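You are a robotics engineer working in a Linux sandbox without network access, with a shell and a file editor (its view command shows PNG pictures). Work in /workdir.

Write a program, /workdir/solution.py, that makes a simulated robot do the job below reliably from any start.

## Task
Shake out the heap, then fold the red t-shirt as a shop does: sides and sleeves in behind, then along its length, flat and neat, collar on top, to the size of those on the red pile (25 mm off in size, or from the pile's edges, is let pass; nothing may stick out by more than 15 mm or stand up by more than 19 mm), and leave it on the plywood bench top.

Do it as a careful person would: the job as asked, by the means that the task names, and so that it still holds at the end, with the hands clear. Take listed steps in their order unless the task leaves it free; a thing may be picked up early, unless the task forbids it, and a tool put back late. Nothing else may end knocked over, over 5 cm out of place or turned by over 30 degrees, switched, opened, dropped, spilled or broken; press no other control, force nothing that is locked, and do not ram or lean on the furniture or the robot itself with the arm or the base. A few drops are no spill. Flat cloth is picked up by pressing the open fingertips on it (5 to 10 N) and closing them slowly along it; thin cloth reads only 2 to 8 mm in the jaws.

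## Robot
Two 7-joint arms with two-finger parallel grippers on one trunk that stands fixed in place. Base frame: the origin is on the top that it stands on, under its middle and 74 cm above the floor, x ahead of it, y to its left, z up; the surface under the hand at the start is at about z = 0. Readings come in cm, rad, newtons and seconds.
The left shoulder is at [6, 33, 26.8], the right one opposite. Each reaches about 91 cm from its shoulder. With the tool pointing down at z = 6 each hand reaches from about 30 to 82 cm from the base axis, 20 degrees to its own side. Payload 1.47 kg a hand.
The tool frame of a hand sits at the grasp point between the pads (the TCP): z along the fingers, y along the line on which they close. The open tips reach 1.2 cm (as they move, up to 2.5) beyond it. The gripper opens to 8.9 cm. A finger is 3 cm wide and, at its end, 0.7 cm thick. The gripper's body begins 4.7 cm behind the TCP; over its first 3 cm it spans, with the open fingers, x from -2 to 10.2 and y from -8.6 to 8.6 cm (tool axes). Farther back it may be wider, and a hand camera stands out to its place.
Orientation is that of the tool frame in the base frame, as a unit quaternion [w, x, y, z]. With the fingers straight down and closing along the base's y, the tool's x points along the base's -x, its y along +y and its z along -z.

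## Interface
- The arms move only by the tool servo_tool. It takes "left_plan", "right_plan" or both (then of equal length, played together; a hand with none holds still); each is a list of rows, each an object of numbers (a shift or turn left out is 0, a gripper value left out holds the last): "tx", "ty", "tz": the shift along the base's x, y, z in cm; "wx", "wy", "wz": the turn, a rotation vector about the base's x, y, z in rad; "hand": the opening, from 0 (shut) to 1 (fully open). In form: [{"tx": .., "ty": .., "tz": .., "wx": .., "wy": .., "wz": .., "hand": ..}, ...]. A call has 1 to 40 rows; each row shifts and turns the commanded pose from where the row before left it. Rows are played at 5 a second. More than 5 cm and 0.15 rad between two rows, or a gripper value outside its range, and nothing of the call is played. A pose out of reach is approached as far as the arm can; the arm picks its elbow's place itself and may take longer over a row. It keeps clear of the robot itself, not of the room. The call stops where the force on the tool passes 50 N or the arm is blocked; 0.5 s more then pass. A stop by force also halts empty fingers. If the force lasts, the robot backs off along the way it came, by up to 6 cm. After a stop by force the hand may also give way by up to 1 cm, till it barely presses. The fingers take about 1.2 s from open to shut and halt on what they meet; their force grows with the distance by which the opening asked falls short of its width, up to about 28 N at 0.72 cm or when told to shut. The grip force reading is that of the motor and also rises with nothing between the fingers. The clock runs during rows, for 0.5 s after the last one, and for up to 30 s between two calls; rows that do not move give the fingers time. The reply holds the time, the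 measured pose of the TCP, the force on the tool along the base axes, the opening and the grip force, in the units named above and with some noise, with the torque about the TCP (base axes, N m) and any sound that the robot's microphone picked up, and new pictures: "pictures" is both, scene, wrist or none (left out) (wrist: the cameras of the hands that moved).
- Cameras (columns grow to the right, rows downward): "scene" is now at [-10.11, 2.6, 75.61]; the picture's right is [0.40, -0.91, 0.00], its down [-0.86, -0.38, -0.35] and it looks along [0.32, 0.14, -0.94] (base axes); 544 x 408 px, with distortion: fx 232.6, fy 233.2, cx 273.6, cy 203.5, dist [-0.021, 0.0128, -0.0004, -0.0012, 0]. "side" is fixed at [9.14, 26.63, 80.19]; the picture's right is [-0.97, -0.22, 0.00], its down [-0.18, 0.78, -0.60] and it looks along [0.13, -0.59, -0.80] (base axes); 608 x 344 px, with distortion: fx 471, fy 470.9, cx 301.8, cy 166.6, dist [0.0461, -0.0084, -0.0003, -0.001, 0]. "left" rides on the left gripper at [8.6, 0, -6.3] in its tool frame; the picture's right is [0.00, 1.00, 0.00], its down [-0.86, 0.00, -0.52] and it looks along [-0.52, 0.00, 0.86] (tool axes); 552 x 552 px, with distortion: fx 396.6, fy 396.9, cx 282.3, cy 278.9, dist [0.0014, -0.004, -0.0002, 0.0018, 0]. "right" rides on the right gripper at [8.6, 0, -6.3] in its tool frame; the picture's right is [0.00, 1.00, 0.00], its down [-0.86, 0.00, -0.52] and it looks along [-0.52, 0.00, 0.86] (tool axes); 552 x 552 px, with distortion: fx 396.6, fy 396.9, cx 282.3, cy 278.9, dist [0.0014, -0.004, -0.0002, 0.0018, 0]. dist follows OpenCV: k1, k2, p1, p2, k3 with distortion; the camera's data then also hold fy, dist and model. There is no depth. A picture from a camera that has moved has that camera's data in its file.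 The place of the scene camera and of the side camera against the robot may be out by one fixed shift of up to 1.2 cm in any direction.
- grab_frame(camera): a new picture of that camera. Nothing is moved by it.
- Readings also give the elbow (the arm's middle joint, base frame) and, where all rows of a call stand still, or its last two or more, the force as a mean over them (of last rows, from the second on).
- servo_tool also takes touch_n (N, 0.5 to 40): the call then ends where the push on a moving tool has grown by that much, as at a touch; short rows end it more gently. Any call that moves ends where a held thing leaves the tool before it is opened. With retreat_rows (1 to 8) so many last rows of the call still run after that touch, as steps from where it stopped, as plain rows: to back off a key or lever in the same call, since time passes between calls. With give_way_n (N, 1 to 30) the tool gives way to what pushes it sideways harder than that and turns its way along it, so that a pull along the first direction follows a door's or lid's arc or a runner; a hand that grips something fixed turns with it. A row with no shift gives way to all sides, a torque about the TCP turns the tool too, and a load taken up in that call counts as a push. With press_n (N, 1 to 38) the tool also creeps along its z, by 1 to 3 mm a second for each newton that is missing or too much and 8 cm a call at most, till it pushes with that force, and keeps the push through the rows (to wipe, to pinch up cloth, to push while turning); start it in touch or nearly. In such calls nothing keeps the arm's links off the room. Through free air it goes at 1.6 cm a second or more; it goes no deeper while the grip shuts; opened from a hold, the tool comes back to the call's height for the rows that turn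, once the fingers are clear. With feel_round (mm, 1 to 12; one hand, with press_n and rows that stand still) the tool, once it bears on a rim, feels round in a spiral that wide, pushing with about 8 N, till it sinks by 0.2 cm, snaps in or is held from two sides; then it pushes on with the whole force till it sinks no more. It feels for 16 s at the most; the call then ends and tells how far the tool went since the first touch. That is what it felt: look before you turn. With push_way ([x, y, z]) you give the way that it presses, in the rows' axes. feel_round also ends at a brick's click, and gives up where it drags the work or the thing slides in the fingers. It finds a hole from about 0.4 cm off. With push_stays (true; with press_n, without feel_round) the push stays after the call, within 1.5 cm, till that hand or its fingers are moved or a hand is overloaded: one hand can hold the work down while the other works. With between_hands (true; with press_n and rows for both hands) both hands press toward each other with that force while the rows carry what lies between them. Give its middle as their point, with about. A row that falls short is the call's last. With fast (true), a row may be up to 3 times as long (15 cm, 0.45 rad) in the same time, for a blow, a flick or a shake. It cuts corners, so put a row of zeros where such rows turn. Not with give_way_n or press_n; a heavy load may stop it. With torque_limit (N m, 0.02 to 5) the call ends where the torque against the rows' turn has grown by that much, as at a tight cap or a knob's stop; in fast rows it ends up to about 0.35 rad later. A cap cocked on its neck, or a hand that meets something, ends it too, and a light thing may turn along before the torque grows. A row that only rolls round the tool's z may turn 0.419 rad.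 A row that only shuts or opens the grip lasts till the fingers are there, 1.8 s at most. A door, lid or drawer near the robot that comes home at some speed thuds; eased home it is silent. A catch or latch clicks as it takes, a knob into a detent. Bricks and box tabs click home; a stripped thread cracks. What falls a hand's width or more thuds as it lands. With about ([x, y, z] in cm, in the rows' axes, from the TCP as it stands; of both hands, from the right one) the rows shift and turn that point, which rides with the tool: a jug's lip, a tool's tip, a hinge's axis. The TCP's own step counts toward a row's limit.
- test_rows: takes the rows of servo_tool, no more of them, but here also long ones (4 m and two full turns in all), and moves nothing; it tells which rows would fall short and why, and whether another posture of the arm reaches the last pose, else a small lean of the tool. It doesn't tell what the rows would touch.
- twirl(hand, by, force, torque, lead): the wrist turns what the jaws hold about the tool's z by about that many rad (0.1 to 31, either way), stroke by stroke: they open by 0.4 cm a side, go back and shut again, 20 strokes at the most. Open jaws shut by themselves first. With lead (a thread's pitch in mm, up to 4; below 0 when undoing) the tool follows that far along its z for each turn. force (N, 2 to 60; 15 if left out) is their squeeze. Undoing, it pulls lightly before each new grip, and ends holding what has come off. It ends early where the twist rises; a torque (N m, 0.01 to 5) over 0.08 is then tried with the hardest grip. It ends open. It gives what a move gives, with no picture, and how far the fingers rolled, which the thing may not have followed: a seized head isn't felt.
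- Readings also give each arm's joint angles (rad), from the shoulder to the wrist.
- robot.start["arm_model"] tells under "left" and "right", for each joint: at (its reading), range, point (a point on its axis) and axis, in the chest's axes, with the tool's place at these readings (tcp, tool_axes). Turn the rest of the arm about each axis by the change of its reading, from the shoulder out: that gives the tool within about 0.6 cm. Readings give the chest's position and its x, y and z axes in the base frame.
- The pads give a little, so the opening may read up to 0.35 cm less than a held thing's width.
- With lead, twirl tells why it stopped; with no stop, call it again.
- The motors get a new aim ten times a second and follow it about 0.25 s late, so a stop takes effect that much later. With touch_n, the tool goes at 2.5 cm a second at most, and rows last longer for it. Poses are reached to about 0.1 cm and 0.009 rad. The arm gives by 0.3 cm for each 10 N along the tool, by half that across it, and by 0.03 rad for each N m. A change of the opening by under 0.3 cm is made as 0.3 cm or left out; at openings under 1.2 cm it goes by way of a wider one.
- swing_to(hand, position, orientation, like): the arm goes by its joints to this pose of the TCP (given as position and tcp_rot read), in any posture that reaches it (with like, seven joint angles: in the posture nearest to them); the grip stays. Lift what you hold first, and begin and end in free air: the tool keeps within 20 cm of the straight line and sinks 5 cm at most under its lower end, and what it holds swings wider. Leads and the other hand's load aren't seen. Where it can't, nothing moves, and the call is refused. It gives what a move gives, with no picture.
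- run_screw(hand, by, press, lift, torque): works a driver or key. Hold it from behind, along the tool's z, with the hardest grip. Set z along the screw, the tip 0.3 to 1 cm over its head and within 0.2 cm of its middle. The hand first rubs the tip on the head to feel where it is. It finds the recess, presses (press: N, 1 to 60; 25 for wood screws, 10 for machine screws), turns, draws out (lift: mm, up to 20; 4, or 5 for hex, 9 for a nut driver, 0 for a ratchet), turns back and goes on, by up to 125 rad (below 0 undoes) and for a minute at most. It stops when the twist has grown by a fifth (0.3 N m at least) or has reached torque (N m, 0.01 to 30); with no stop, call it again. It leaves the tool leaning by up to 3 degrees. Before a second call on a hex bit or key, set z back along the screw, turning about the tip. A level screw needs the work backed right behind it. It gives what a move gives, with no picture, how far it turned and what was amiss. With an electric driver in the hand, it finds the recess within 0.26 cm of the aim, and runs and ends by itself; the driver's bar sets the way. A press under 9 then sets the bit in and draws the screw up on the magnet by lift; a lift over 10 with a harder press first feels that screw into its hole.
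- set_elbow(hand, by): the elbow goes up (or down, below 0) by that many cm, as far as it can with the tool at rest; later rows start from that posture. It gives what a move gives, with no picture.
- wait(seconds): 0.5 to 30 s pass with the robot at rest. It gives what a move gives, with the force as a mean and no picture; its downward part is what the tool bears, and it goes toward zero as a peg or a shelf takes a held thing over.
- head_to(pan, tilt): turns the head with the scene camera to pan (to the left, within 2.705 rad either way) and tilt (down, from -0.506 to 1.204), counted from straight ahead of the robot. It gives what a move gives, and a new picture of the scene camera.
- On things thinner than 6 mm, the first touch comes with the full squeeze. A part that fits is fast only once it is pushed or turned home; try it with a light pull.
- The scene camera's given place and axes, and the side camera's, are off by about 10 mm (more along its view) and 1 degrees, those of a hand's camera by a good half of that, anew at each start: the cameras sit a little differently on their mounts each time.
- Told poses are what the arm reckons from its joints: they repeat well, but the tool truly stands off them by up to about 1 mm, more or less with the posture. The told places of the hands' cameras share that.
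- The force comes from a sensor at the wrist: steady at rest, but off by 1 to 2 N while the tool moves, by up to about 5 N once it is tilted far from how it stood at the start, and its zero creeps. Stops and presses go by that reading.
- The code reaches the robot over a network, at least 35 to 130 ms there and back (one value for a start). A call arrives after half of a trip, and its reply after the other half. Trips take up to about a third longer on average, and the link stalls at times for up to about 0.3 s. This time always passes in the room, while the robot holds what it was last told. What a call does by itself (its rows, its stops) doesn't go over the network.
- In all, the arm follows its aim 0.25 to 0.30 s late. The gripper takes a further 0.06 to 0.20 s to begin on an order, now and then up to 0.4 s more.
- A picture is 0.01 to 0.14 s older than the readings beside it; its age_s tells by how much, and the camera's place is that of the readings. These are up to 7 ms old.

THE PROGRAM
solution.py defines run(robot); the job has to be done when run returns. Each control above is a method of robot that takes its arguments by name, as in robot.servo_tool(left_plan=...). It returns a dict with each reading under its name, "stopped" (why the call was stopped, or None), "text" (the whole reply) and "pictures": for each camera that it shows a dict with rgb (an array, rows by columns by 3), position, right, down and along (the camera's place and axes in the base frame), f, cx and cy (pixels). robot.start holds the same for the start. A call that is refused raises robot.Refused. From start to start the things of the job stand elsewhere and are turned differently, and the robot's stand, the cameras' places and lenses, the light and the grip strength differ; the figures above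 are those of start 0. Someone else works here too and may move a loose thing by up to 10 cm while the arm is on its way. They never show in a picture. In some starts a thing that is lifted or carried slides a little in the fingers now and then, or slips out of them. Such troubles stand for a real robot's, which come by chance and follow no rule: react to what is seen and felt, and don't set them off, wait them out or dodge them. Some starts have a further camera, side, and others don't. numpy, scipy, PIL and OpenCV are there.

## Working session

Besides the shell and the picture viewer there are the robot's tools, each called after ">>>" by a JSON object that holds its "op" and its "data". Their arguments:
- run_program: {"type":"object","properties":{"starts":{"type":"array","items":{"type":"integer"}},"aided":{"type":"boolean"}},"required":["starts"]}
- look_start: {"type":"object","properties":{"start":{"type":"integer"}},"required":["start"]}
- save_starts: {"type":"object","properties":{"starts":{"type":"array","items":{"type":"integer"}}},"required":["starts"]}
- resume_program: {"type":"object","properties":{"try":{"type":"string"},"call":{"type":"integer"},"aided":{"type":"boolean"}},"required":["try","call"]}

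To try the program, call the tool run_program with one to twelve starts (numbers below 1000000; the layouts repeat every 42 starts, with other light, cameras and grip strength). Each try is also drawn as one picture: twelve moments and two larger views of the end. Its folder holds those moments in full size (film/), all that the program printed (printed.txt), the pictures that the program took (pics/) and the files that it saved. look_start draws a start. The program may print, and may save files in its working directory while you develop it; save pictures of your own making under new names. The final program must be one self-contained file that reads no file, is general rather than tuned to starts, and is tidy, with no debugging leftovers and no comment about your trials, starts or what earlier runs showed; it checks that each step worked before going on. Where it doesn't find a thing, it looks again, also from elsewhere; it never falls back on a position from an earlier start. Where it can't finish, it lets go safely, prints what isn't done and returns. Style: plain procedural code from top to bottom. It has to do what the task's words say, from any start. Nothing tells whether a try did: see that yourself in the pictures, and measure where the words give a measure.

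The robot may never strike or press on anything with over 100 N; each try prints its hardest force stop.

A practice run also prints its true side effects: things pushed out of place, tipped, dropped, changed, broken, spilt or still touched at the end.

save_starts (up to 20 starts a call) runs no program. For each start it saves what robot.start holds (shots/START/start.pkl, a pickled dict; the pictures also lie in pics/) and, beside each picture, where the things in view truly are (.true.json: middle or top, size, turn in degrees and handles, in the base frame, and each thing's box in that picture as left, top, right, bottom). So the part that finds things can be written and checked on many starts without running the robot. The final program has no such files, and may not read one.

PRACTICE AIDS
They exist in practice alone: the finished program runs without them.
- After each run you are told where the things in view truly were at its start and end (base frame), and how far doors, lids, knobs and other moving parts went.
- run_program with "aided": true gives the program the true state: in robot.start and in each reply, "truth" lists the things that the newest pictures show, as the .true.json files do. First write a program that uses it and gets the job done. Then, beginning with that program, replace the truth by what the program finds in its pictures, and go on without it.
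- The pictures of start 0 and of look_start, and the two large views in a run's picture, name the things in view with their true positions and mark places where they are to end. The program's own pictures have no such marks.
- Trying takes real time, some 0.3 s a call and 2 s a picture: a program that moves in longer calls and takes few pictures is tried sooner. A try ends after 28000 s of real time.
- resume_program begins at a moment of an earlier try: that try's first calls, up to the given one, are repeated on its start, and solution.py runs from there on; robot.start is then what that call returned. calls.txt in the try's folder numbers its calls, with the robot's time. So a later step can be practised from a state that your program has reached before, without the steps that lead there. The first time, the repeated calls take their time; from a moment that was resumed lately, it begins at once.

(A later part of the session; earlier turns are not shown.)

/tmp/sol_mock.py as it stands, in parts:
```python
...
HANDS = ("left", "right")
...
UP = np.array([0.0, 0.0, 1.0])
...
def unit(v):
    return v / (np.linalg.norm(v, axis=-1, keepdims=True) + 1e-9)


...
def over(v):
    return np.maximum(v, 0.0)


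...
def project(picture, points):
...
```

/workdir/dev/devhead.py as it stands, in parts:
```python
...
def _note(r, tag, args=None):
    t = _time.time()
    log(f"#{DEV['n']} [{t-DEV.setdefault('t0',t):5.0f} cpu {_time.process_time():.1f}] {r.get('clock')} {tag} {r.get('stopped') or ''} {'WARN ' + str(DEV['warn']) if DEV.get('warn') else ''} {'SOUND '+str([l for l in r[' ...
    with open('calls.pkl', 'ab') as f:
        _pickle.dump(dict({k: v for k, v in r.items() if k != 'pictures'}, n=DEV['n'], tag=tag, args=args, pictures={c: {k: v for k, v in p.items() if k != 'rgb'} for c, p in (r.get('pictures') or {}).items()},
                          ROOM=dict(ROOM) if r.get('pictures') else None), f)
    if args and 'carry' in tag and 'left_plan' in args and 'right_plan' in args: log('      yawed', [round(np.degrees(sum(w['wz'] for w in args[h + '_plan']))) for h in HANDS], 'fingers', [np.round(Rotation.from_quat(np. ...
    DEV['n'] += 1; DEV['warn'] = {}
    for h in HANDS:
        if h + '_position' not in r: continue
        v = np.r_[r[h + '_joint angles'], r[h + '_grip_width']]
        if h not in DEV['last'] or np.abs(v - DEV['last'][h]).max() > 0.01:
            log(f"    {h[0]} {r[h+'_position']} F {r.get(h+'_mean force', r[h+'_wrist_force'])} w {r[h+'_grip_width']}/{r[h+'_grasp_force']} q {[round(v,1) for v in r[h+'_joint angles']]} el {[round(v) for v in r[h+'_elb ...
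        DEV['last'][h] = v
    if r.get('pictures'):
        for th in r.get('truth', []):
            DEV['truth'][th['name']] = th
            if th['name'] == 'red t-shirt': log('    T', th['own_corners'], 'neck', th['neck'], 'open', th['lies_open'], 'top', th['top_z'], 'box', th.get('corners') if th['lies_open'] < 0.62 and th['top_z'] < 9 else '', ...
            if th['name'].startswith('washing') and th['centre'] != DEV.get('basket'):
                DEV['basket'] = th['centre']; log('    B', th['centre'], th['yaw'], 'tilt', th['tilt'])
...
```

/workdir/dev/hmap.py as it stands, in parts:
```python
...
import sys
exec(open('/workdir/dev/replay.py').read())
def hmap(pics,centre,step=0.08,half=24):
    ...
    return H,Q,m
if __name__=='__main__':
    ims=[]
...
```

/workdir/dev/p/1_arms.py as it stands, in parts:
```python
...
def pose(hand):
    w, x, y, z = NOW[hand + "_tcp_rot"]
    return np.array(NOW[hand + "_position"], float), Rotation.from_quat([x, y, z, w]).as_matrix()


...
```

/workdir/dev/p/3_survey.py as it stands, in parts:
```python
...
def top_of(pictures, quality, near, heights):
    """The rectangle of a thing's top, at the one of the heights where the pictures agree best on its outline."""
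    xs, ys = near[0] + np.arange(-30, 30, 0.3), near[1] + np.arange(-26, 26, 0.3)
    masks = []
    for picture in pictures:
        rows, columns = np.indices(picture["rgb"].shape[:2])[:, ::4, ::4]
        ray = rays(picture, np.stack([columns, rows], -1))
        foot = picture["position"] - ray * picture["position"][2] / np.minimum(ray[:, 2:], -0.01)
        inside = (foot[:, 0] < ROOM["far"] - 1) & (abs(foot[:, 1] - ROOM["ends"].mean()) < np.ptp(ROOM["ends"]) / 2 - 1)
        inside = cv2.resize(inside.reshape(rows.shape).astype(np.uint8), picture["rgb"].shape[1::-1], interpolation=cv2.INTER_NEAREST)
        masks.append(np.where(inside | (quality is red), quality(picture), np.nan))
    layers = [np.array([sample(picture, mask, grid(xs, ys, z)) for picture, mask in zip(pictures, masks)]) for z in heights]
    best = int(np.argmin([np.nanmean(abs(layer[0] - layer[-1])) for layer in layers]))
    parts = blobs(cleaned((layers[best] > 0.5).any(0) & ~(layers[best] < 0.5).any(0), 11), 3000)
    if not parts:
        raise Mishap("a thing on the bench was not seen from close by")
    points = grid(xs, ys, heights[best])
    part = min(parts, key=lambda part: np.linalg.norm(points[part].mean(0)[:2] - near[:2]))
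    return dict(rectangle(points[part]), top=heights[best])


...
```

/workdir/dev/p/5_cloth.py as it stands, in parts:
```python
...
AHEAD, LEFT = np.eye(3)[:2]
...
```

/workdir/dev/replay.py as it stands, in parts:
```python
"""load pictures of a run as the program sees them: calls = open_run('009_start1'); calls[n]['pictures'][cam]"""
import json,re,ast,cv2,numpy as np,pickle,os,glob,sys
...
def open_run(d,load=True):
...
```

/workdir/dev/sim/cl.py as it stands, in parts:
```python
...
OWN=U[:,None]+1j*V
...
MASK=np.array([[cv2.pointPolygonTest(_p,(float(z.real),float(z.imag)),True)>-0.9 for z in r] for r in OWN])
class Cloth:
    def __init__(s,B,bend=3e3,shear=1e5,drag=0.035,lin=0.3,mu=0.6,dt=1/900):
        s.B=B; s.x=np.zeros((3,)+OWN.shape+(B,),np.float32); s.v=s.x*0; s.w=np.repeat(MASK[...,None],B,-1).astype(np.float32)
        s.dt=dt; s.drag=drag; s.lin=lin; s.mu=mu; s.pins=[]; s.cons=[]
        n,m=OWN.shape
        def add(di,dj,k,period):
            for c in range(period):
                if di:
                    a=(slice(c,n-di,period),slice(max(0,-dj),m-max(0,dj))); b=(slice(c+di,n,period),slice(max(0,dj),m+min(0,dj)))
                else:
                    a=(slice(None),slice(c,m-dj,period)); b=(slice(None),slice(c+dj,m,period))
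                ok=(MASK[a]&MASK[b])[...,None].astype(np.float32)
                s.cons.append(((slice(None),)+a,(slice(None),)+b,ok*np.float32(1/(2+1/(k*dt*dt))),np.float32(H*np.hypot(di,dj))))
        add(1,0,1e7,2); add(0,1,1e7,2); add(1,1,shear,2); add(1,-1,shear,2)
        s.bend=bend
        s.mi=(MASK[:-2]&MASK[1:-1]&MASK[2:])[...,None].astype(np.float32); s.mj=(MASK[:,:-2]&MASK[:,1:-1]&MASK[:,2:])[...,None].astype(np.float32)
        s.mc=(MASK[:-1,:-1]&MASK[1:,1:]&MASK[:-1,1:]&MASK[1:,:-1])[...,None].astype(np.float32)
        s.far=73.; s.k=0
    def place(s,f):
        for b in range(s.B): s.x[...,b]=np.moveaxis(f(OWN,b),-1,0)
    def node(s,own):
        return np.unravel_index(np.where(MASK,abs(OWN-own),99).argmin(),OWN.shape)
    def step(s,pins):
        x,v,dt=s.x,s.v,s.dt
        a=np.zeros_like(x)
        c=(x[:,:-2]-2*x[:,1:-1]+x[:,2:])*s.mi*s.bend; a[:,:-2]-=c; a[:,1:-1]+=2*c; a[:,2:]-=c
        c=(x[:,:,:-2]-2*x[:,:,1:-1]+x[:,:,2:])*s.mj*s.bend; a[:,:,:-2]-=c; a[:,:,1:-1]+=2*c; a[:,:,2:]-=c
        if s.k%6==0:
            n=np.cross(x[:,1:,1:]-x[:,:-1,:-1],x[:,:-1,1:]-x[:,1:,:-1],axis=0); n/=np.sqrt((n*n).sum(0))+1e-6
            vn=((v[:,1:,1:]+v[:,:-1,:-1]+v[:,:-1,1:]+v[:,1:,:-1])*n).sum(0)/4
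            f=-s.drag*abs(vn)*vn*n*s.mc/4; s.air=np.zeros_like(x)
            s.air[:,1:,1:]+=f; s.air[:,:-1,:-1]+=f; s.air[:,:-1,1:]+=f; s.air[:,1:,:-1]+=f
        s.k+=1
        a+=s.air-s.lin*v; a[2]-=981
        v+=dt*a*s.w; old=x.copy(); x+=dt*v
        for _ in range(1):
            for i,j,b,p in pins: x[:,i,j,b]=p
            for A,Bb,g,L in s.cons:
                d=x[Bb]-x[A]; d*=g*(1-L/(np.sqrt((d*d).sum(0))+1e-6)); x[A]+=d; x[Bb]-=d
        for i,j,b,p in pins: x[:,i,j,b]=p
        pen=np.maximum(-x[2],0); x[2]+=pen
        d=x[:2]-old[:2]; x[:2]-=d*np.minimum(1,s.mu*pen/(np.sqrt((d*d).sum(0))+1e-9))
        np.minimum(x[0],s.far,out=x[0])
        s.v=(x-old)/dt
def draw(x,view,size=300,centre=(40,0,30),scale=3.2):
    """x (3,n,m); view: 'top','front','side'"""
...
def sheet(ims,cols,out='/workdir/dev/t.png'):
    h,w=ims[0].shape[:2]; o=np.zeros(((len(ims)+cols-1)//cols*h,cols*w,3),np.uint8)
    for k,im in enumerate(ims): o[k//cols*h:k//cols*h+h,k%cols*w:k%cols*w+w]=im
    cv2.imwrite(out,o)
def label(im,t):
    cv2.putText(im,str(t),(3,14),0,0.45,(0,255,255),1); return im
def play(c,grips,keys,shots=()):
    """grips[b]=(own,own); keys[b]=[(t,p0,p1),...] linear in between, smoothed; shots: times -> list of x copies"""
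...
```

View /workdir/dev/t.png

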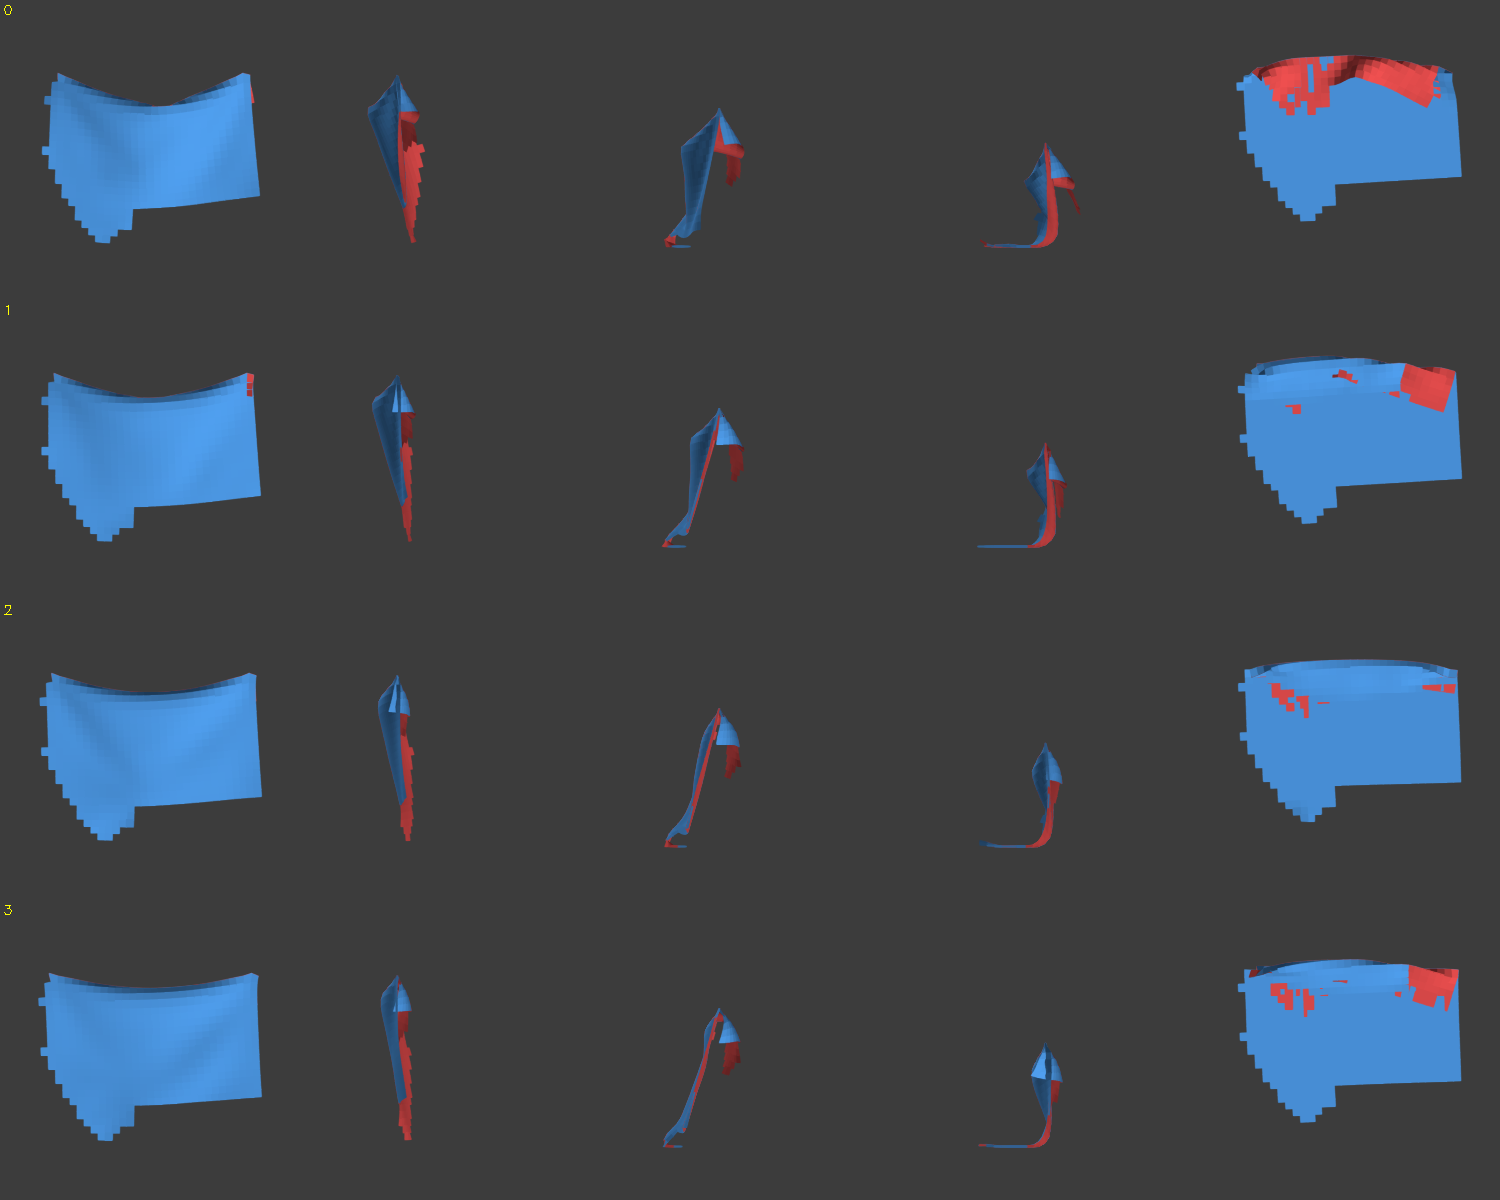

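```bash
cd /workdir/dev/sim; cat > cal.py <<'E'
import sys; _a=sys.argv[1:]
exec(open('/workdir/dev/replay.py').read())
sys.path.insert(0,'/workdir/dev/sim')
import cl, time
def tip(r,h):
    R=Rotation.from_quat(np.roll(r[h+'_tcp_rot'],-1)).as_matrix(); return np.array(r[h+'_position'])+R@[0,0,1.5],R
def keys_of(calls,a,b):
    t=0.8; k=[(0,*[tip(calls[a-1],h)[0] for h in HANDS])]; k.append((t,*k[0][1:])); ends=[]
    for r in calls[a:b+1]:
        if not r['args'] or 'left_plan' not in r['args']: continue
        st={h:[np.array(calls[r['n']-1][h+'_position']),tip(calls[r['n']-1],h)[1]] for h in HANDS}
        for i in range(len(r['args']['left_plan'])):
            for h in HANDS:
                w=r['args'][h+'_plan'][i]; st[h]=[st[h][0]+[w['tx'],w['ty'],w['tz']],Rotation.from_rotvec([w['wx'],w['wy'],w['wz']]).as_matrix()@st[h][1]]
            t+=0.2; k.append((t,*[st[h][0]+st[h][1]@[0,0,1.5] for h in HANDS]))
        ends.append(t+0.25); t+=0.85; k.append((t,*k[-1][1:]))
    return k,ends
def render(x,pic,size=None):
    P=np.moveaxis(x,0,-1).astype(float); ok=cl.MASK[:-1,:-1]&cl.MASK[1:,1:]&cl.MASK[:-1,1:]&cl.MASK[1:,:-1]
    Q=np.stack([P[:-1,:-1],P[1:,:-1],P[1:,1:],P[:-1,1:]],2)[ok]
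    n=unit(np.cross(Q[:,2]-Q[:,0],Q[:,3]-Q[:,1])); d=Q.mean(1)-pic['position']; im=np.full(pic['rgb'].shape,70,np.uint8); uv=project(pic,Q)
    for k in np.argsort(-np.linalg.norm(d,axis=1)):
        sh=0.3+0.7*abs(n[k]@[-0.6,0.5,0.62]); col=np.array([240,80,80] if n[k]@d[k]<0 else [80,160,240])*sh
        cv2.fillConvexPoly(im,(uv[k]*16).astype(np.int32),col.tolist(),cv2.LINE_AA,4)
    return im
def hang_init(c,grips,p0,p1,flap=1):
    a,b=[cl.OWN[c.node(g)] for g in grips]; e=(b-a)/abs(b-a)
    s=(cl.OWN-a)/e; sg=-np.sign((((34+0j)-a)/e).imag)
    d=unit(np.subtract(p1,p0)); h=s.imag*sg
    X=np.array(p0)+s.real[...,None]*d*np.linalg.norm(np.subtract(p1,p0))/abs(b-a)-abs(h)[...,None]*UP+flap*np.sqrt(over(h))[...,None]*0.6*AHEAD+np.random.default_rng(0).normal(0,0.1,h.shape+(3,))
    X[...,2]=over(X[...,2]); return X
if __name__=='__main__':
    cases=[('028_start9',52,53,(63.3+14j,60.3-19.7j),1),('028_start9',47,48,(1.5+22j,49-34j),-1),('028_start12',56,57,(49+34j,49-35j),-1)]
    variants=eval(_a[0]); ims=[]
    for run_,a,b,g,flap in cases:
        calls=open_run(run_); keys,ends=keys_of(calls,a,b)
        if a==52: keys=[(0,*keys[11][1:])]+keys[11:]
        pics=[calls[n]['pictures']['scene'] for n in (a,b)]
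        crop=lambda im: cv2.resize(im[20:380,92:452],(240,240),interpolation=cv2.INTER_AREA)
        cols=[[crop(p['rgb']) for p in pics]]
        for v in variants:
            c=cl.Cloth(1,**v); X=hang_init(c,g,*keys[0][1:],flap); c.place(lambda z,b:X)
            out=cl.play(c,[g],[keys],ends)
            cols.append([label(crop(render(o[...,0],p)),' '.join(f'{x:g}' for x in v.values())) for o,p in zip(out,pics)])
        ims+=[c[0] for c in cols]+[c[1] for c in cols]
    sheet(ims,len(variants)+1)
E
time OPENBLAS_NUM_THREADS=1 python3 cal.py "[dict(bend=b,shear=s,drag=d,lin=l,dt=1/1500) for b,s,d,l in ((300,1e5,.035,.3),(300,1e4,.035,.3),(80,1e5,.035,.3),(300,1e5,.1,.3),(300,1e5,0,1),(300,1e5,0,4))]"
```

```text
real	0m56.946s
user	0m55.500s
sys	0m0.339s
```

View /workdir/dev/t.png

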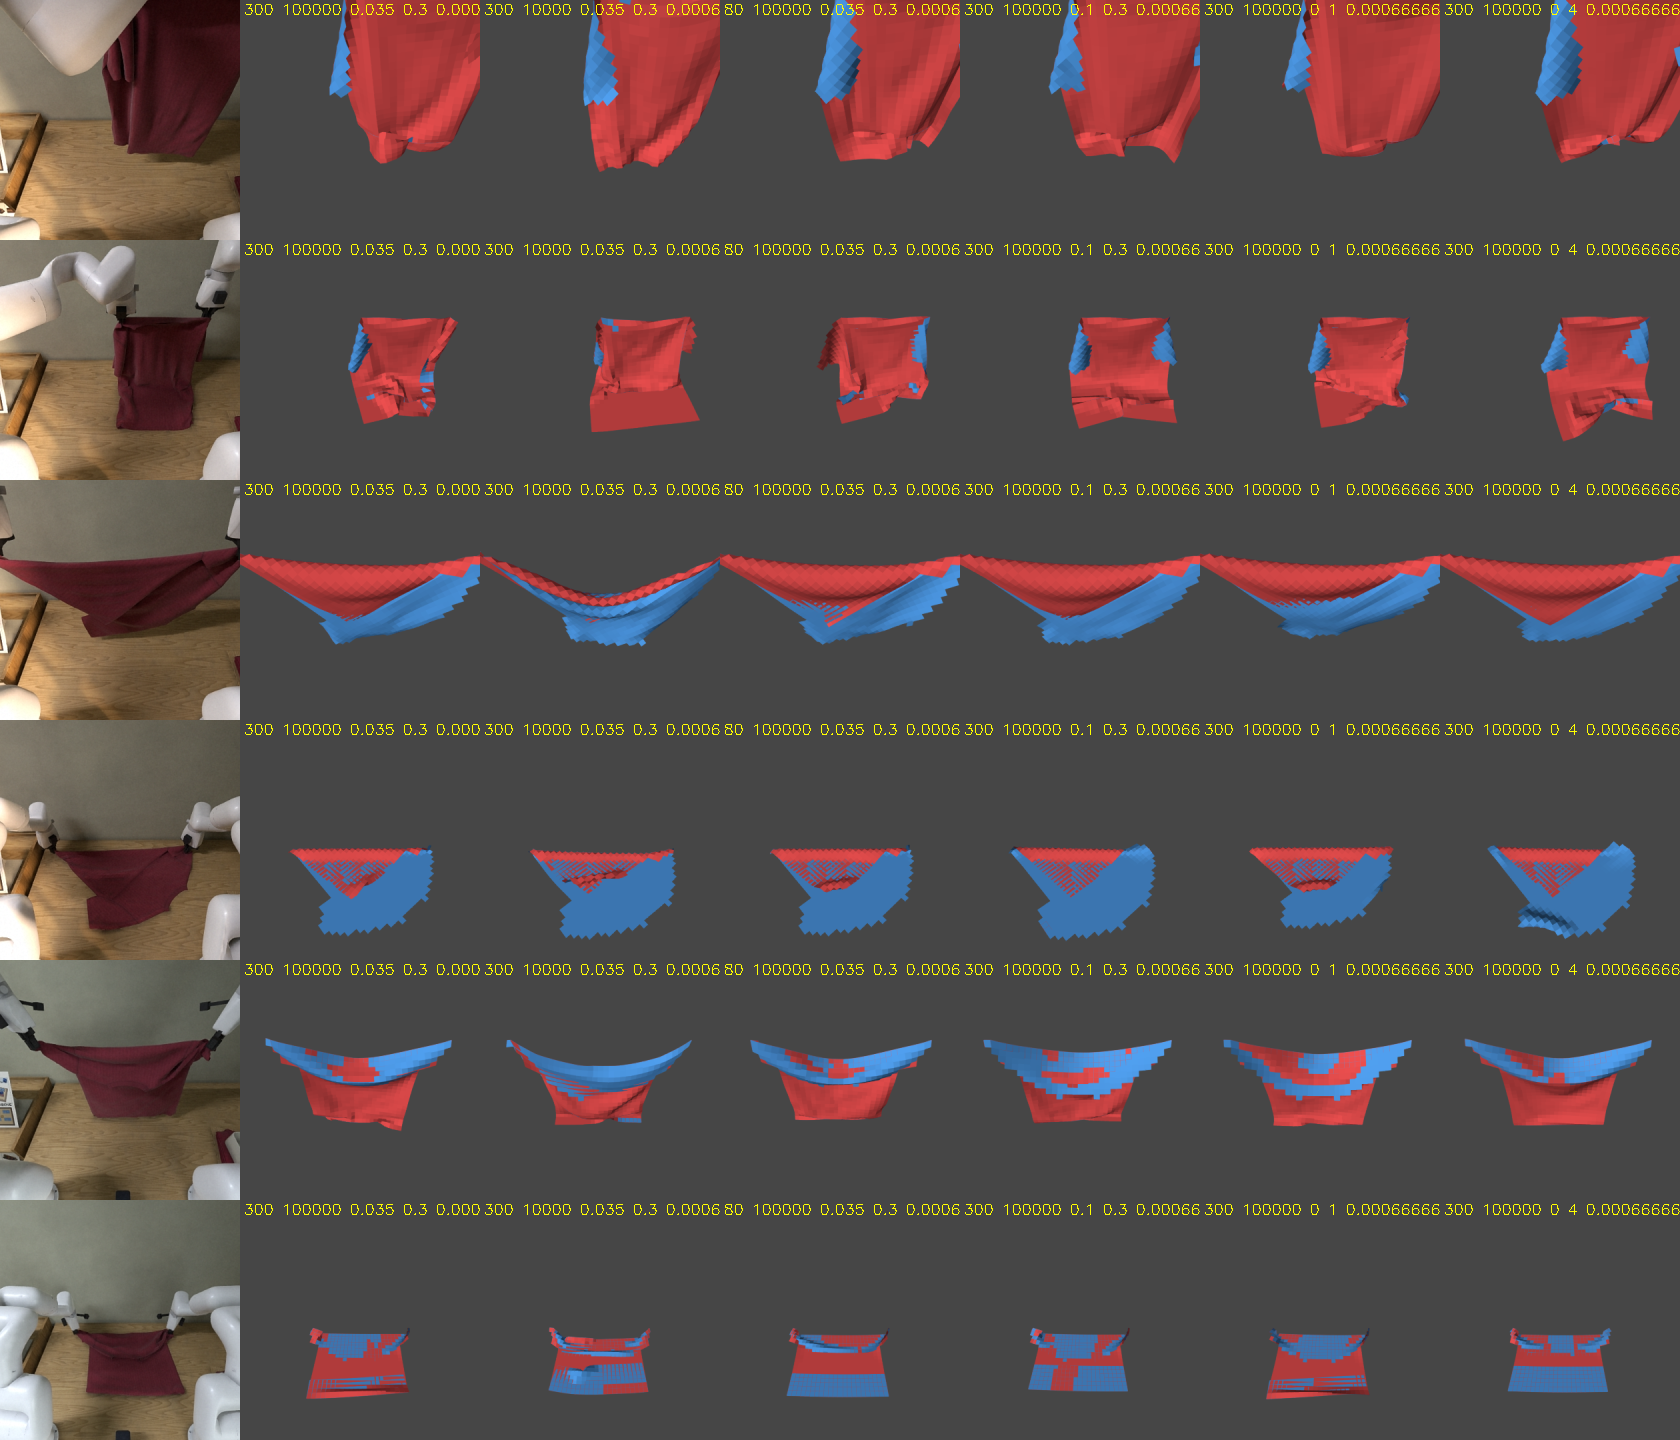

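```bash
cd /workdir/dev/sim; python3 - <<'E'
s=open('cl.py').read()
s=s.replace("        s.k+=1\n","""            s.air[:,1:]-=(d:=(v[:,1:]-v[:,:-1])*s.e0*s.visc); s.air[:,:-1]+=d
            s.air[:,:,1:]-=(d:=(v[:,:,1:]-v[:,:,:-1])*s.e1*s.visc); s.air[:,:,:-1]+=d
        s.k+=1
""")
s=s.replace("s.far=73.; s.k=0","s.far=73.; s.k=0; s.visc=visc; s.e0=(MASK[1:]&MASK[:-1])[...,None].astype(np.float32); s.e1=(MASK[:,1:]&MASK[:,:-1])[...,None].astype(np.float32)")
s=s.replace("bend=3e3,shear=1e5,drag=0.035,lin=0.3,mu=0.6,dt=1/900","bend=300,shear=3e5,drag=0.035,lin=0.3,mu=0.6,dt=1/1500,visc=25")
s=s.replace("s.dt=dt; s.drag=drag; s.lin=lin;","s.dt=dt; s.drag=np.float32(drag); s.lin=np.float32(lin);").replace("s.bend=bend","s.bend=np.float32(bend)")
s=s.replace("pen=np.maximum(-x[2],0); x[2]+=pen","pen=np.maximum(-x[2],0); x[2]+=pen")
s+='''
UP=np.array([0,0,1.]); AHEAD=np.array([1.,0,0])
def hang_init(c,grips,p0,p1,flap=1,seed=0):
    a,b=[OWN[c.node(g)] for g in grips]; e=(b-a)/abs(b-a)
    s=(OWN-a)/e; sg=-np.sign((((34+0j)-a)/e).imag)
    d=np.subtract(p1,p0); h=s.imag*sg
    X=np.array(p0)+s.real[...,None]*d/abs(b-a)-abs(h)[...,None]*UP+flap*np.sqrt(np.maximum(h,0))[...,None]*0.6*AHEAD+np.random.default_rng(seed).normal(0,0.1,h.shape+(3,))
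    X[...,2]=np.maximum(X[...,2],0); return X
def lv(s,x,z,y=0): return (x,y+s/2,z),(x,y-s/2,z)
def timed(stops,speed=35):
    """stops: (span,x,z[,seconds]) -> keys"""
    t=0; keys=[]
    for k,st in enumerate(stops):
        if k: t+=st[3] if len(st)>3 else 0.2*(int(np.hypot(st[1]-stops[k-1][1],st[2]-stops[k-1][2])/speed*5)+1)
        keys.append((t,*lv(*st[:3])))
    return keys
PARAMS=dict(bend=[150,600,150,600,300],drag=[0,0.035,0.1,0,0.035],lin=[0.7,0.3,0.3,3,1.5])
def trial(g,stops,shots=(),flap=-1,params=PARAMS,far=73.):
    B=len(params['bend']); c=Cloth(B,**params); c.far=far
    keys=timed(stops); c.place(lambda z,b:hang_init(c,g,*keys[0][1:],flap,b))
    return c,play(c,[g]*B,[keys]*B,shots)
def length(g):
    f=lambda own: OWN[np.unravel_index(np.where(MASK,abs(OWN-own),99).argmin(),OWN.shape)]
    return abs(f(g[0])-f(g[1]))
def topv(x,t='',size=240):
    im=draw(x,'top',size,(42,0,0),size/90)
    for xx in (20,60): cv2.line(im,(0,int(size/2-(xx-42)*size/90)),(12,int(size/2-(xx-42)*size/90)),(0,255,0),1)
    return label(im,t)
'''
open('cl.py','w').write(s)
E
cat > e2.py <<'E'
from cl import *
g=(62.8+15j,2+14j); L=length(g); ims=[]
def jerk(s,x,z): return [(s-7,x,z-10,.2),(s-2,x,z,.2)]*2
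for name,s,lay in (('old slack',L-4,0),('old',L-1,0),('old taut',L+2,0),('new',L-1,1),('new taut',L+2,1),('swing taut',L+2,2)):
    stops=[(L,36,63),(s,36,63,.5)]+jerk(s+2,36,63)+[(s,42.5,54 if lay==0 else 58),(s,42.5,54 if lay==0 else 58,.9)]
    if lay==0: stops+=[(s,22,54),(s,59,5),(s,63,1.7)]
    if lay==1: stops+=[(s,20,58),(s,20,58,1.0),(s,20,55),(s,63,12),(s,63,1.7)]
    if lay==2: stops+=[(s,20,55,.6),(s,20,45,.4),(s,63,4),(s,63,1.7)]
    stops+=[(*stops[-1][:3],.5)]
    c,out=trial(g,stops,[2.3])
    ims+=[label(draw(out[0][...,4],'front',240,scale=2.8),name)]+[topv(out[-1][...,b]) for b in range(c.B)]
sheet(ims,6)
E
time OPENBLAS_NUM_THREADS=1 python3 e2.py
```

```text
real	0m34.549s
user	0m33.960s
sys	0m0.111s
```

View /workdir/dev/t.png

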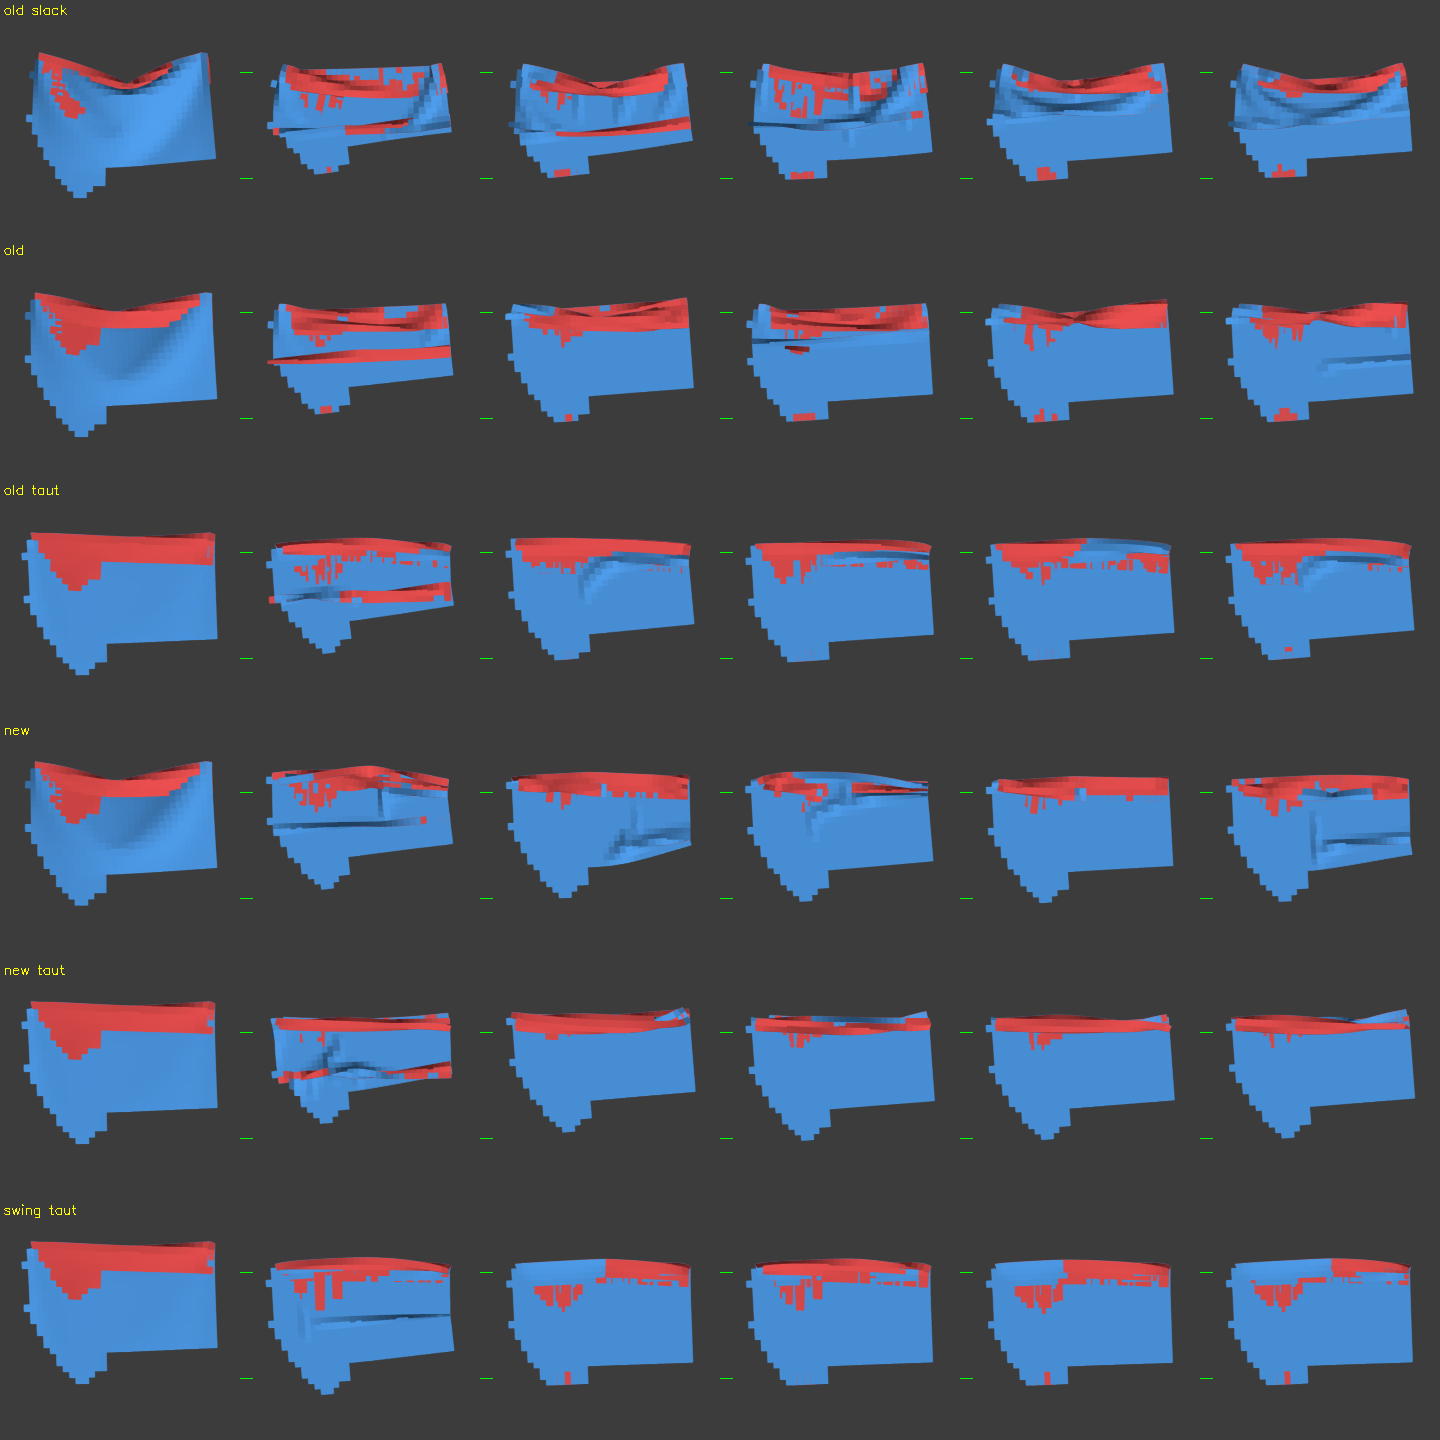

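```bash
cd /workdir/dev/sim; cat > e3.py <<'E'
from cl import *
ims=[]
def jerk(s,x,z): return [(s-7,x,z-10,.2),(s-2,x,z,.2)]*2
for name,g,extra,d,lay in (('hem',(2+22j,2-22j),1.5,67,2),('hem still',(2+22j,2-22j),1.5,67,1),('TT',(60+20j,60-20j),1.5,60,2),('TT still',(60+20j,60-20j),1.5,60,1),('QQ still',(63+14j,63-14j),1.5,63,1),('SS still',(49+34j,49-34j),1,50,1)):
    s=length(g)+extra; h=d+9
    stops=[(s-extra,40,h),(s,40,h,.5)]+jerk(s+2,40,h)+[(s,40,h,.2),(s,40,h,.9)]
    if lay==1: stops+=[(s,22,d+5,1.3),(s,22,d+5,.4),(s,24,d,.3),(s,60,d-34,1.6)]
    if lay==2: stops+=[(s,22,h,.6),(s,22,d-2,.4),(s,60,d-36)]
    stops+=[(*stops[-1][:3],.5)]
    c,out=trial(g,stops,[2.3])
    ims+=[label(draw(out[0][...,4],'front',240,(40,0,40),scale=2.8),name)]+[topv(out[-1][...,b]) for b in range(c.B)]
sheet(ims,6)
E
time OPENBLAS_NUM_THREADS=1 python3 e3.py
```

```text
real	0m29.983s
user	0m29.741s
sys	0m0.060s
```

View /workdir/dev/t.png

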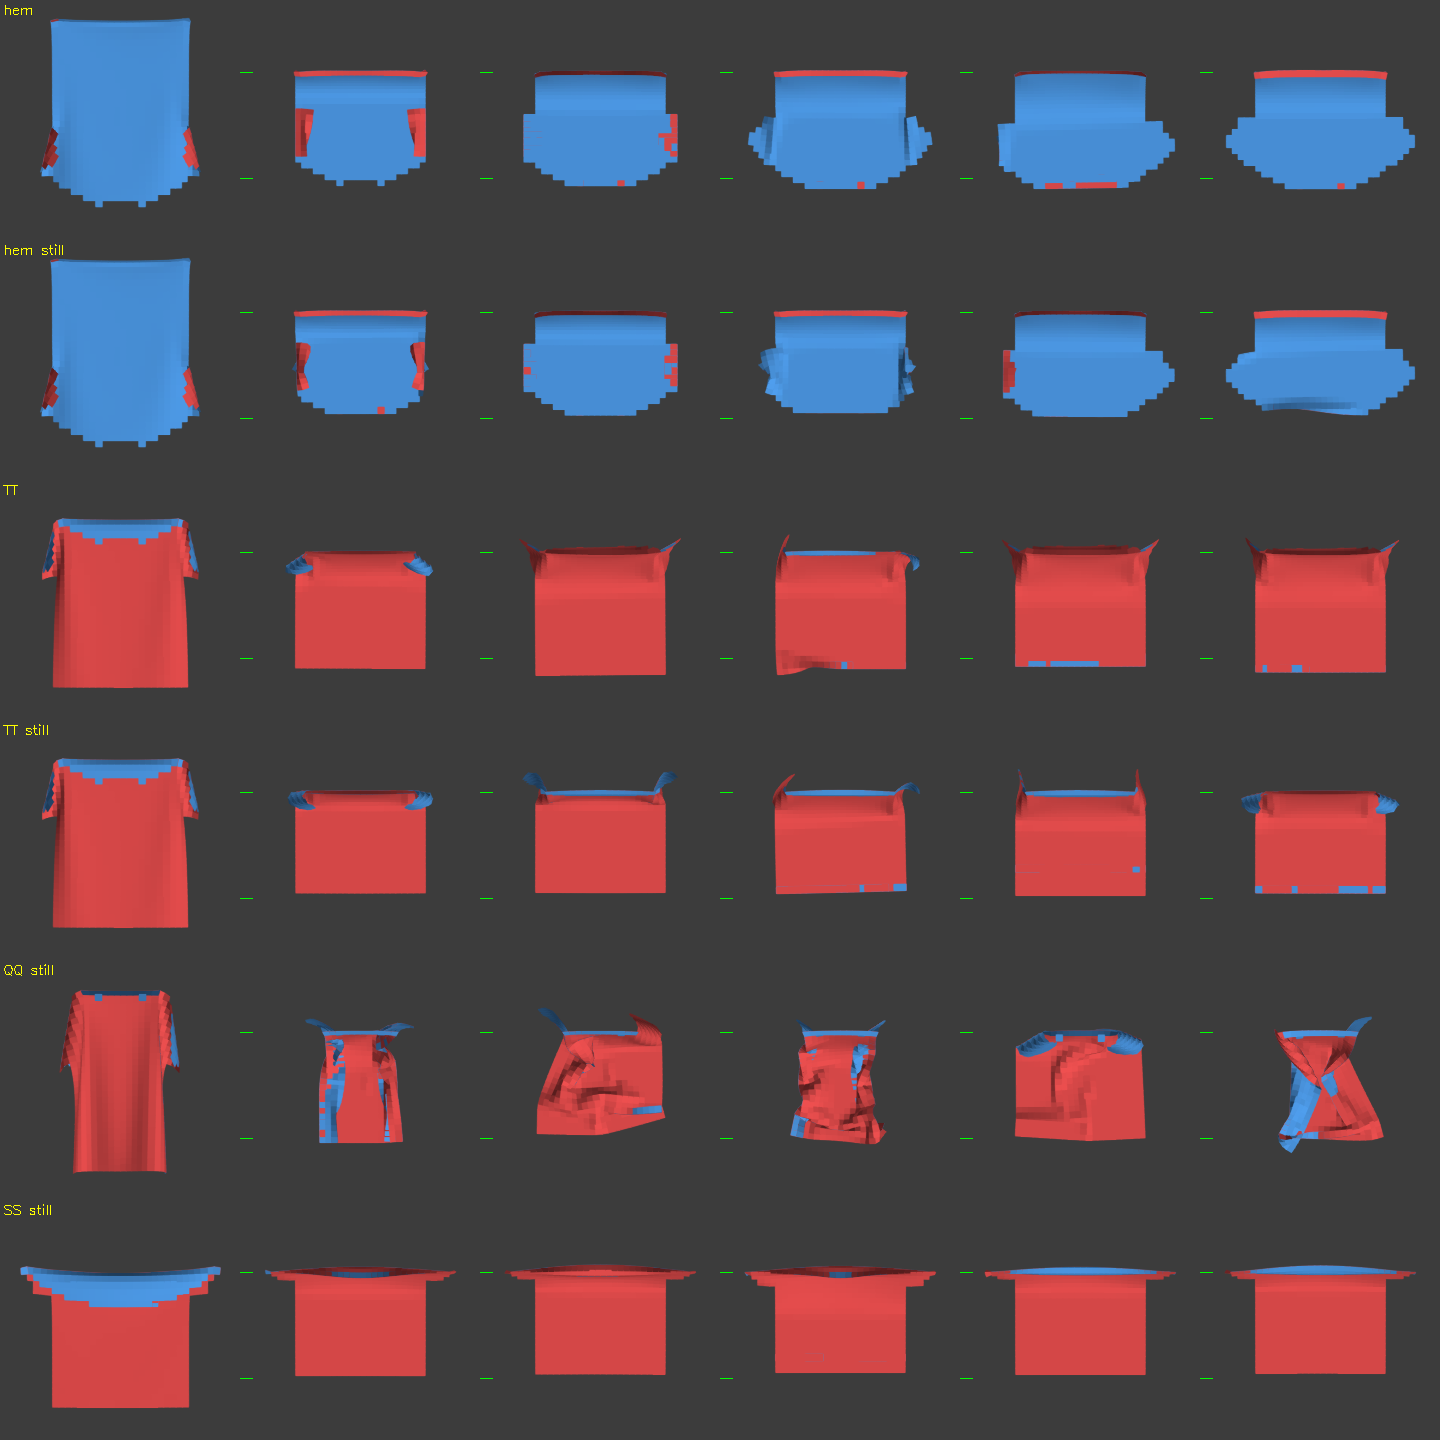

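```bash
cd /workdir; show(){ awk -v a="#$2 " -v b="#$3 " 'index($0,a)==1{p=1} index($0,b)==1{p=0} p' runs/028_start$1/log.txt | cut -c1-330; echo ------; }; show 9 74 78; show 20 42 46; show 30 60 63; show 16 55 58
```

```text
#74 [ 3152 cpu 13.7] 280.1 6rows pinch<lift_by_fold<turn_over   
    l [36.63, 28.39, 2.9] F [-1.69, 0.49, 6.3] w 0.32/28.2 q [0.8, -0.0, -0.6, 2.7, -0.4, 0.6, -0.7] el [11, 32, 56] off 0 tilt 13
    r [48.34, -26.82, 3.06] F [0.07, -0.35, 6.35] w 0.53/27.9 q [0.4, 0.3, -0.3, 2.3, 0.5, 0.6, 0.9] el [19, -30, 54] off 3 tilt 13
#75 [ 3258 cpu 14.2] 283.5 23rows carry<turn_over<fold_sides stopped in row 11 (left hand): the held thing left the tool; the commanded pose is now the measured one  
      yawed [-10, -15] fingers [[0.1, -0.2], [0.1, -0.6]] jaws [0, 2]
    l [35.28, 28.22, 60.4] F [-0.4, 0.2, 0.4] w 0.0/22.8 q [0.9, -0.3, -0.5, 1.2, -0.0, 2.1, -1.2] el [5, 39, 56] off 6 tilt 13
    r [35.29, -29.15, 60.08] F [0.0, 0.1, -0.6] w 0.2/27.6 q [0.5, -0.2, 0.1, 1.2, -0.8, 2.3, 1.8] el [6, -32, 57] off 1 tilt 38
    T [[36.5, -45.7, 32.4], [33.2, -36.7, 42.7], [31.4, -0.2, 6.2], [38.3, 0.2, 7.4]] neck [34.9, 10.9, 10.3] open 0.13 top 59.3 box  
MISHAP a move stopped in row 11 (left hand): the held thing left the tool
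#76 [ 3288 cpu 14.4] 284.9 6rows put_down<fold_shirt stopped in row 3 (right hand): the force on the tool passed its limit at 50 N (the readings are from after the stop); the commanded pose is now the measured one  
    l [36.33, 26.12, 57.01] F [1.5, -1.9, -1.9] w 0.0/22.8 q [0.9, -0.3, -0.4, 1.2, -0.1, 2.1, -1.1] el [6, 37, 56] off 4 tilt 2
    r [36.23, -27.92, 53.4] F [0.4, -0.4, -0.9] w 0.24/27.9 q [0.5, -0.2, 0.0, 1.4, -0.5, 2.1, 1.9] el [4, -34, 56] off 0 tilt 27
MISHAP a move stopped in row 3 (right hand): the force on the tool passed its limit at 50 N (the readings are from after the stop)
#77 [ 3316 cpu 14.6] 287.5 5rows put_down<fold_shirt   
    l [39.95, 20.09, 42.53] F [-0.4, 0.4, -0.3] w 0.0/22.5 q [0.8, -0.4, -0.3, 1.8, -0.1, 1.7, -0.7] el [3, 38, 56] off 4 tilt 0
    r [40.64, -19.59, 16.3] F [0.5, 0.0, 0.3] w 0.24/28.0 q [0.4, 0.0, -0.0, 2.2, -0.0, 1.3, 2.0] el [12, -31, 56] off 0 tilt 20
------
#42 [ 1277 cpu 7.1] 143.1 set_elbow carry<spread<fold_shirt   
    r [39.65, -35.58, 74.35] F [0.1, 5.3, 0.6] w 0.36/21.2 q [-0.1, -0.3, -0.5, 1.4, 1.3, 1.8, -0.7] el [0, -35, 56] off 6 tilt 78
#43 [ 1330 cpu 7.2] 146.5 13rows carry<spread<fold_shirt   
      yawed [0, -10] fingers [[0.4, -0.0], [0.0, 0.0]] jaws [90, 90]
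    l [55.96, -0.12, 40.28] F [-0.1, -6.0, -0.9] w 0.31/22.5 q [0.2, 0.2, 0.5, 1.5, -0.4, 1.2, 0.8] el [14, 28, 55] off 2 tilt 26
    r [57.19, -33.93, 40.34] F [-0.3, 6.1, -0.4] w 0.36/19.9 q [-0.0, 0.2, -0.0, 1.3, 0.0, 1.6, -0.0] el [16, -33, 55] off 0 tilt 1
    T [[34.9, 0.2, 0.2], [34.2, -32.6, 1.0], [57.3, -28.1, 22.4], [56.1, 1.5, 16.5]] neck [56.5, -13.2, 37.7] open 0.33 top 39.7 box  
#44 [ 1353 cpu 7.3] 147.9 12rows look_at<take_trailing<spread stopped in row 1 (right hand): the force on the tool passed its limit at 50 N (the readings are from after the stop); the commanded pose is now the measured one  
    r [57.18, -33.8, 40.34] F [-0.3, -0.1, -0.1] w 3.51/0.2 q [-0.0, 0.2, -0.0, 1.3, 0.0, 1.6, -0.0] el [16, -33, 55] off 0 tilt 0
    T [[34.8, 0.2, 0.2], [40.8, -31.9, 0.9], [55.9, -22.3, 1.5], [56.2, 4.9, 16.9]] neck [55.7, -1.6, 28.8] open 0.3 top 39.7 box  
MISHAP a move stopped in row 1 (right hand): the force on the tool passed its limit at 50 N (the readings are from after the stop)
#45 [ 1395 cpu 7.5] 150.5 5rows put_down<fold_shirt   
    l [39.91, 19.43, 16.29] F [0.1, -0.6, -0.3] w 0.31/22.2 q [0.1, -0.2, 0.4, 2.4, -0.1, 1.0, 0.6] el [5, 31, 56] off 2 tilt 13
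    r [40.06, -20.03, 42.46] F [0.1, -0.2, 0.0] w 0.99/0.1 q [0.2, -0.3, 0.1, 1.8, 0.0, 1.7, -0.0] el [1, -33, 56] off 2 tilt 0
------
#60 [ 2271 cpu 11.5] 207.6 5rows look_down<find_shirt<shake_out   
    l [36.85, 15.24, 58.62] F [0.4, 0.1, -0.3] w 3.48/0.1 q [0.2, -0.5, 0.3, 1.5, -0.1, 1.6, 0.5] el [-3, 33, 55] off 6 tilt 26
    r [36.94, -16.73, 58.67] F [-0.7, -0.5, 0.8] w 3.48/0.1 q [0.1, -0.5, 0.3, 1.6, -0.0, 1.6, 0.4] el [-4, -33, 55] off 6 tilt 26
    T [[32.3, 15.5, 1.1], [64.2, 35.8, 0.9], [48.9, -6.8, 0.1], [46.6, -33.2, 0.6]] neck [66.4, -34.9, 0.2] open 0.54 top 3.6 box [[32.3, 15.5, 1.1], [45.9, -34.2, 1.4], [68.3, -37.2, 1.9], [67.0, 38.1, 0.2]] 
#61 [ 2275 cpu 12.0] 210.9 13rows pinch<pick_up<shake_out stopped in row 11 (right hand): the force on the tool passed its limit at 50 N (the readings are from after the stop); the commanded pose is now the measured one WARN {'r walls': 1.9} 
    r [67.5, -34.5, 11.24] F [-1.1, -0.2, -0.1] w 5.96/0.1 q [-0.1, 0.6, 0.1, 1.5, -0.1, 1.0, 1.2] el [27, -35, 48] off 1 tilt 1
MISHAP a move stopped in row 11 (right hand): the force on the tool passed its limit at 50 N (the readings are from after the stop)
#62 [ 2282 cpu 12.1] 214.6 13rows look_down<find_shirt<shake_out  WARN {'r walls': 1.5} 
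    r [37.03, -16.62, 58.69] F [-0.7, -0.2, 1.0] w 3.48/0.1 q [0.1, -0.5, 0.3, 1.5, -0.1, 1.6, 0.4] el [-3, -33, 55] off 6 tilt 26
    T [[32.3, 15.5, 1.1], [64.2, 35.8, 0.9], [48.9, -6.8, 0.1], [46.6, -33.2, 0.6]] neck [66.4, -34.9, 0.2] open 0.54 top 3.6 box [[32.3, 15.5, 1.1], [45.9, -34.2, 1.4], [68.3, -37.2, 1.9], [67.0, 38.1, 0.2]] 
------
#55 [ 1628 cpu 8.7] 174.5 13rows look_down<find_shirt<shake   
    l [28.2, 4.91, 59.2] F [-0.2, -0.2, 0.0] w 3.48/0.1 q [0.3, -0.3, 0.5, 1.3, -0.1, 1.9, 0.8] el [1, 32, 56] off 5 tilt 20
    r [29.01, -42.15, 59.07] F [-0.2, 0.0, -0.1] w 3.48/0.0 q [-0.1, -0.6, -0.3, 1.5, 0.1, 2.0, -0.8] el [-6, -33, 54] off 8 tilt 20
    T [[28.0, -4.7, 0.1], [26.3, -49.2, 0.1], [59.9, -53.6, 1.9], [57.0, 9.6, 1.7]] neck [45.0, -22.9, 0.7] open 0.6 top 4.2 box [[60.2, -55.6, 2.1], [58.4, 8.7, 1.7], [21.1, -2.4, 0.7], [22.4, -51.0, 0.2]] 
  cuts []
#56 [ 1632 cpu 8.9] 177.5 12rows pinch<pick_up<shake_out stopped in row 10 (right hand): the arm was blocked (forearm on something outside); the commanded pose is now the measured one WARN {'r walls': 0.9} 
    r [27.66, -47.75, 15.44] F [0.4, -1.2, 1.0] w 6.0/0.1 q [-0.2, -0.7, -0.6, 2.8, -0.1, 1.0, -1.7] el [-10, -32, 52] off 12 tilt 20
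MISHAP a move stopped in row 10 (right hand): the arm was blocked (forearm on something outside)
#57 [ 1633 cpu 8.9] 178.7 set_elbow look_down<find_shirt<shake_out   
    r [27.68, -47.69, 15.44] F [0.1, 0.1, -0.2] w 6.0/0.2 q [-0.6, -0.6, -0.3, 2.8, 0.2, 1.0, -1.9] el [-5, -28, 54] off 5 tilt 20
------
```

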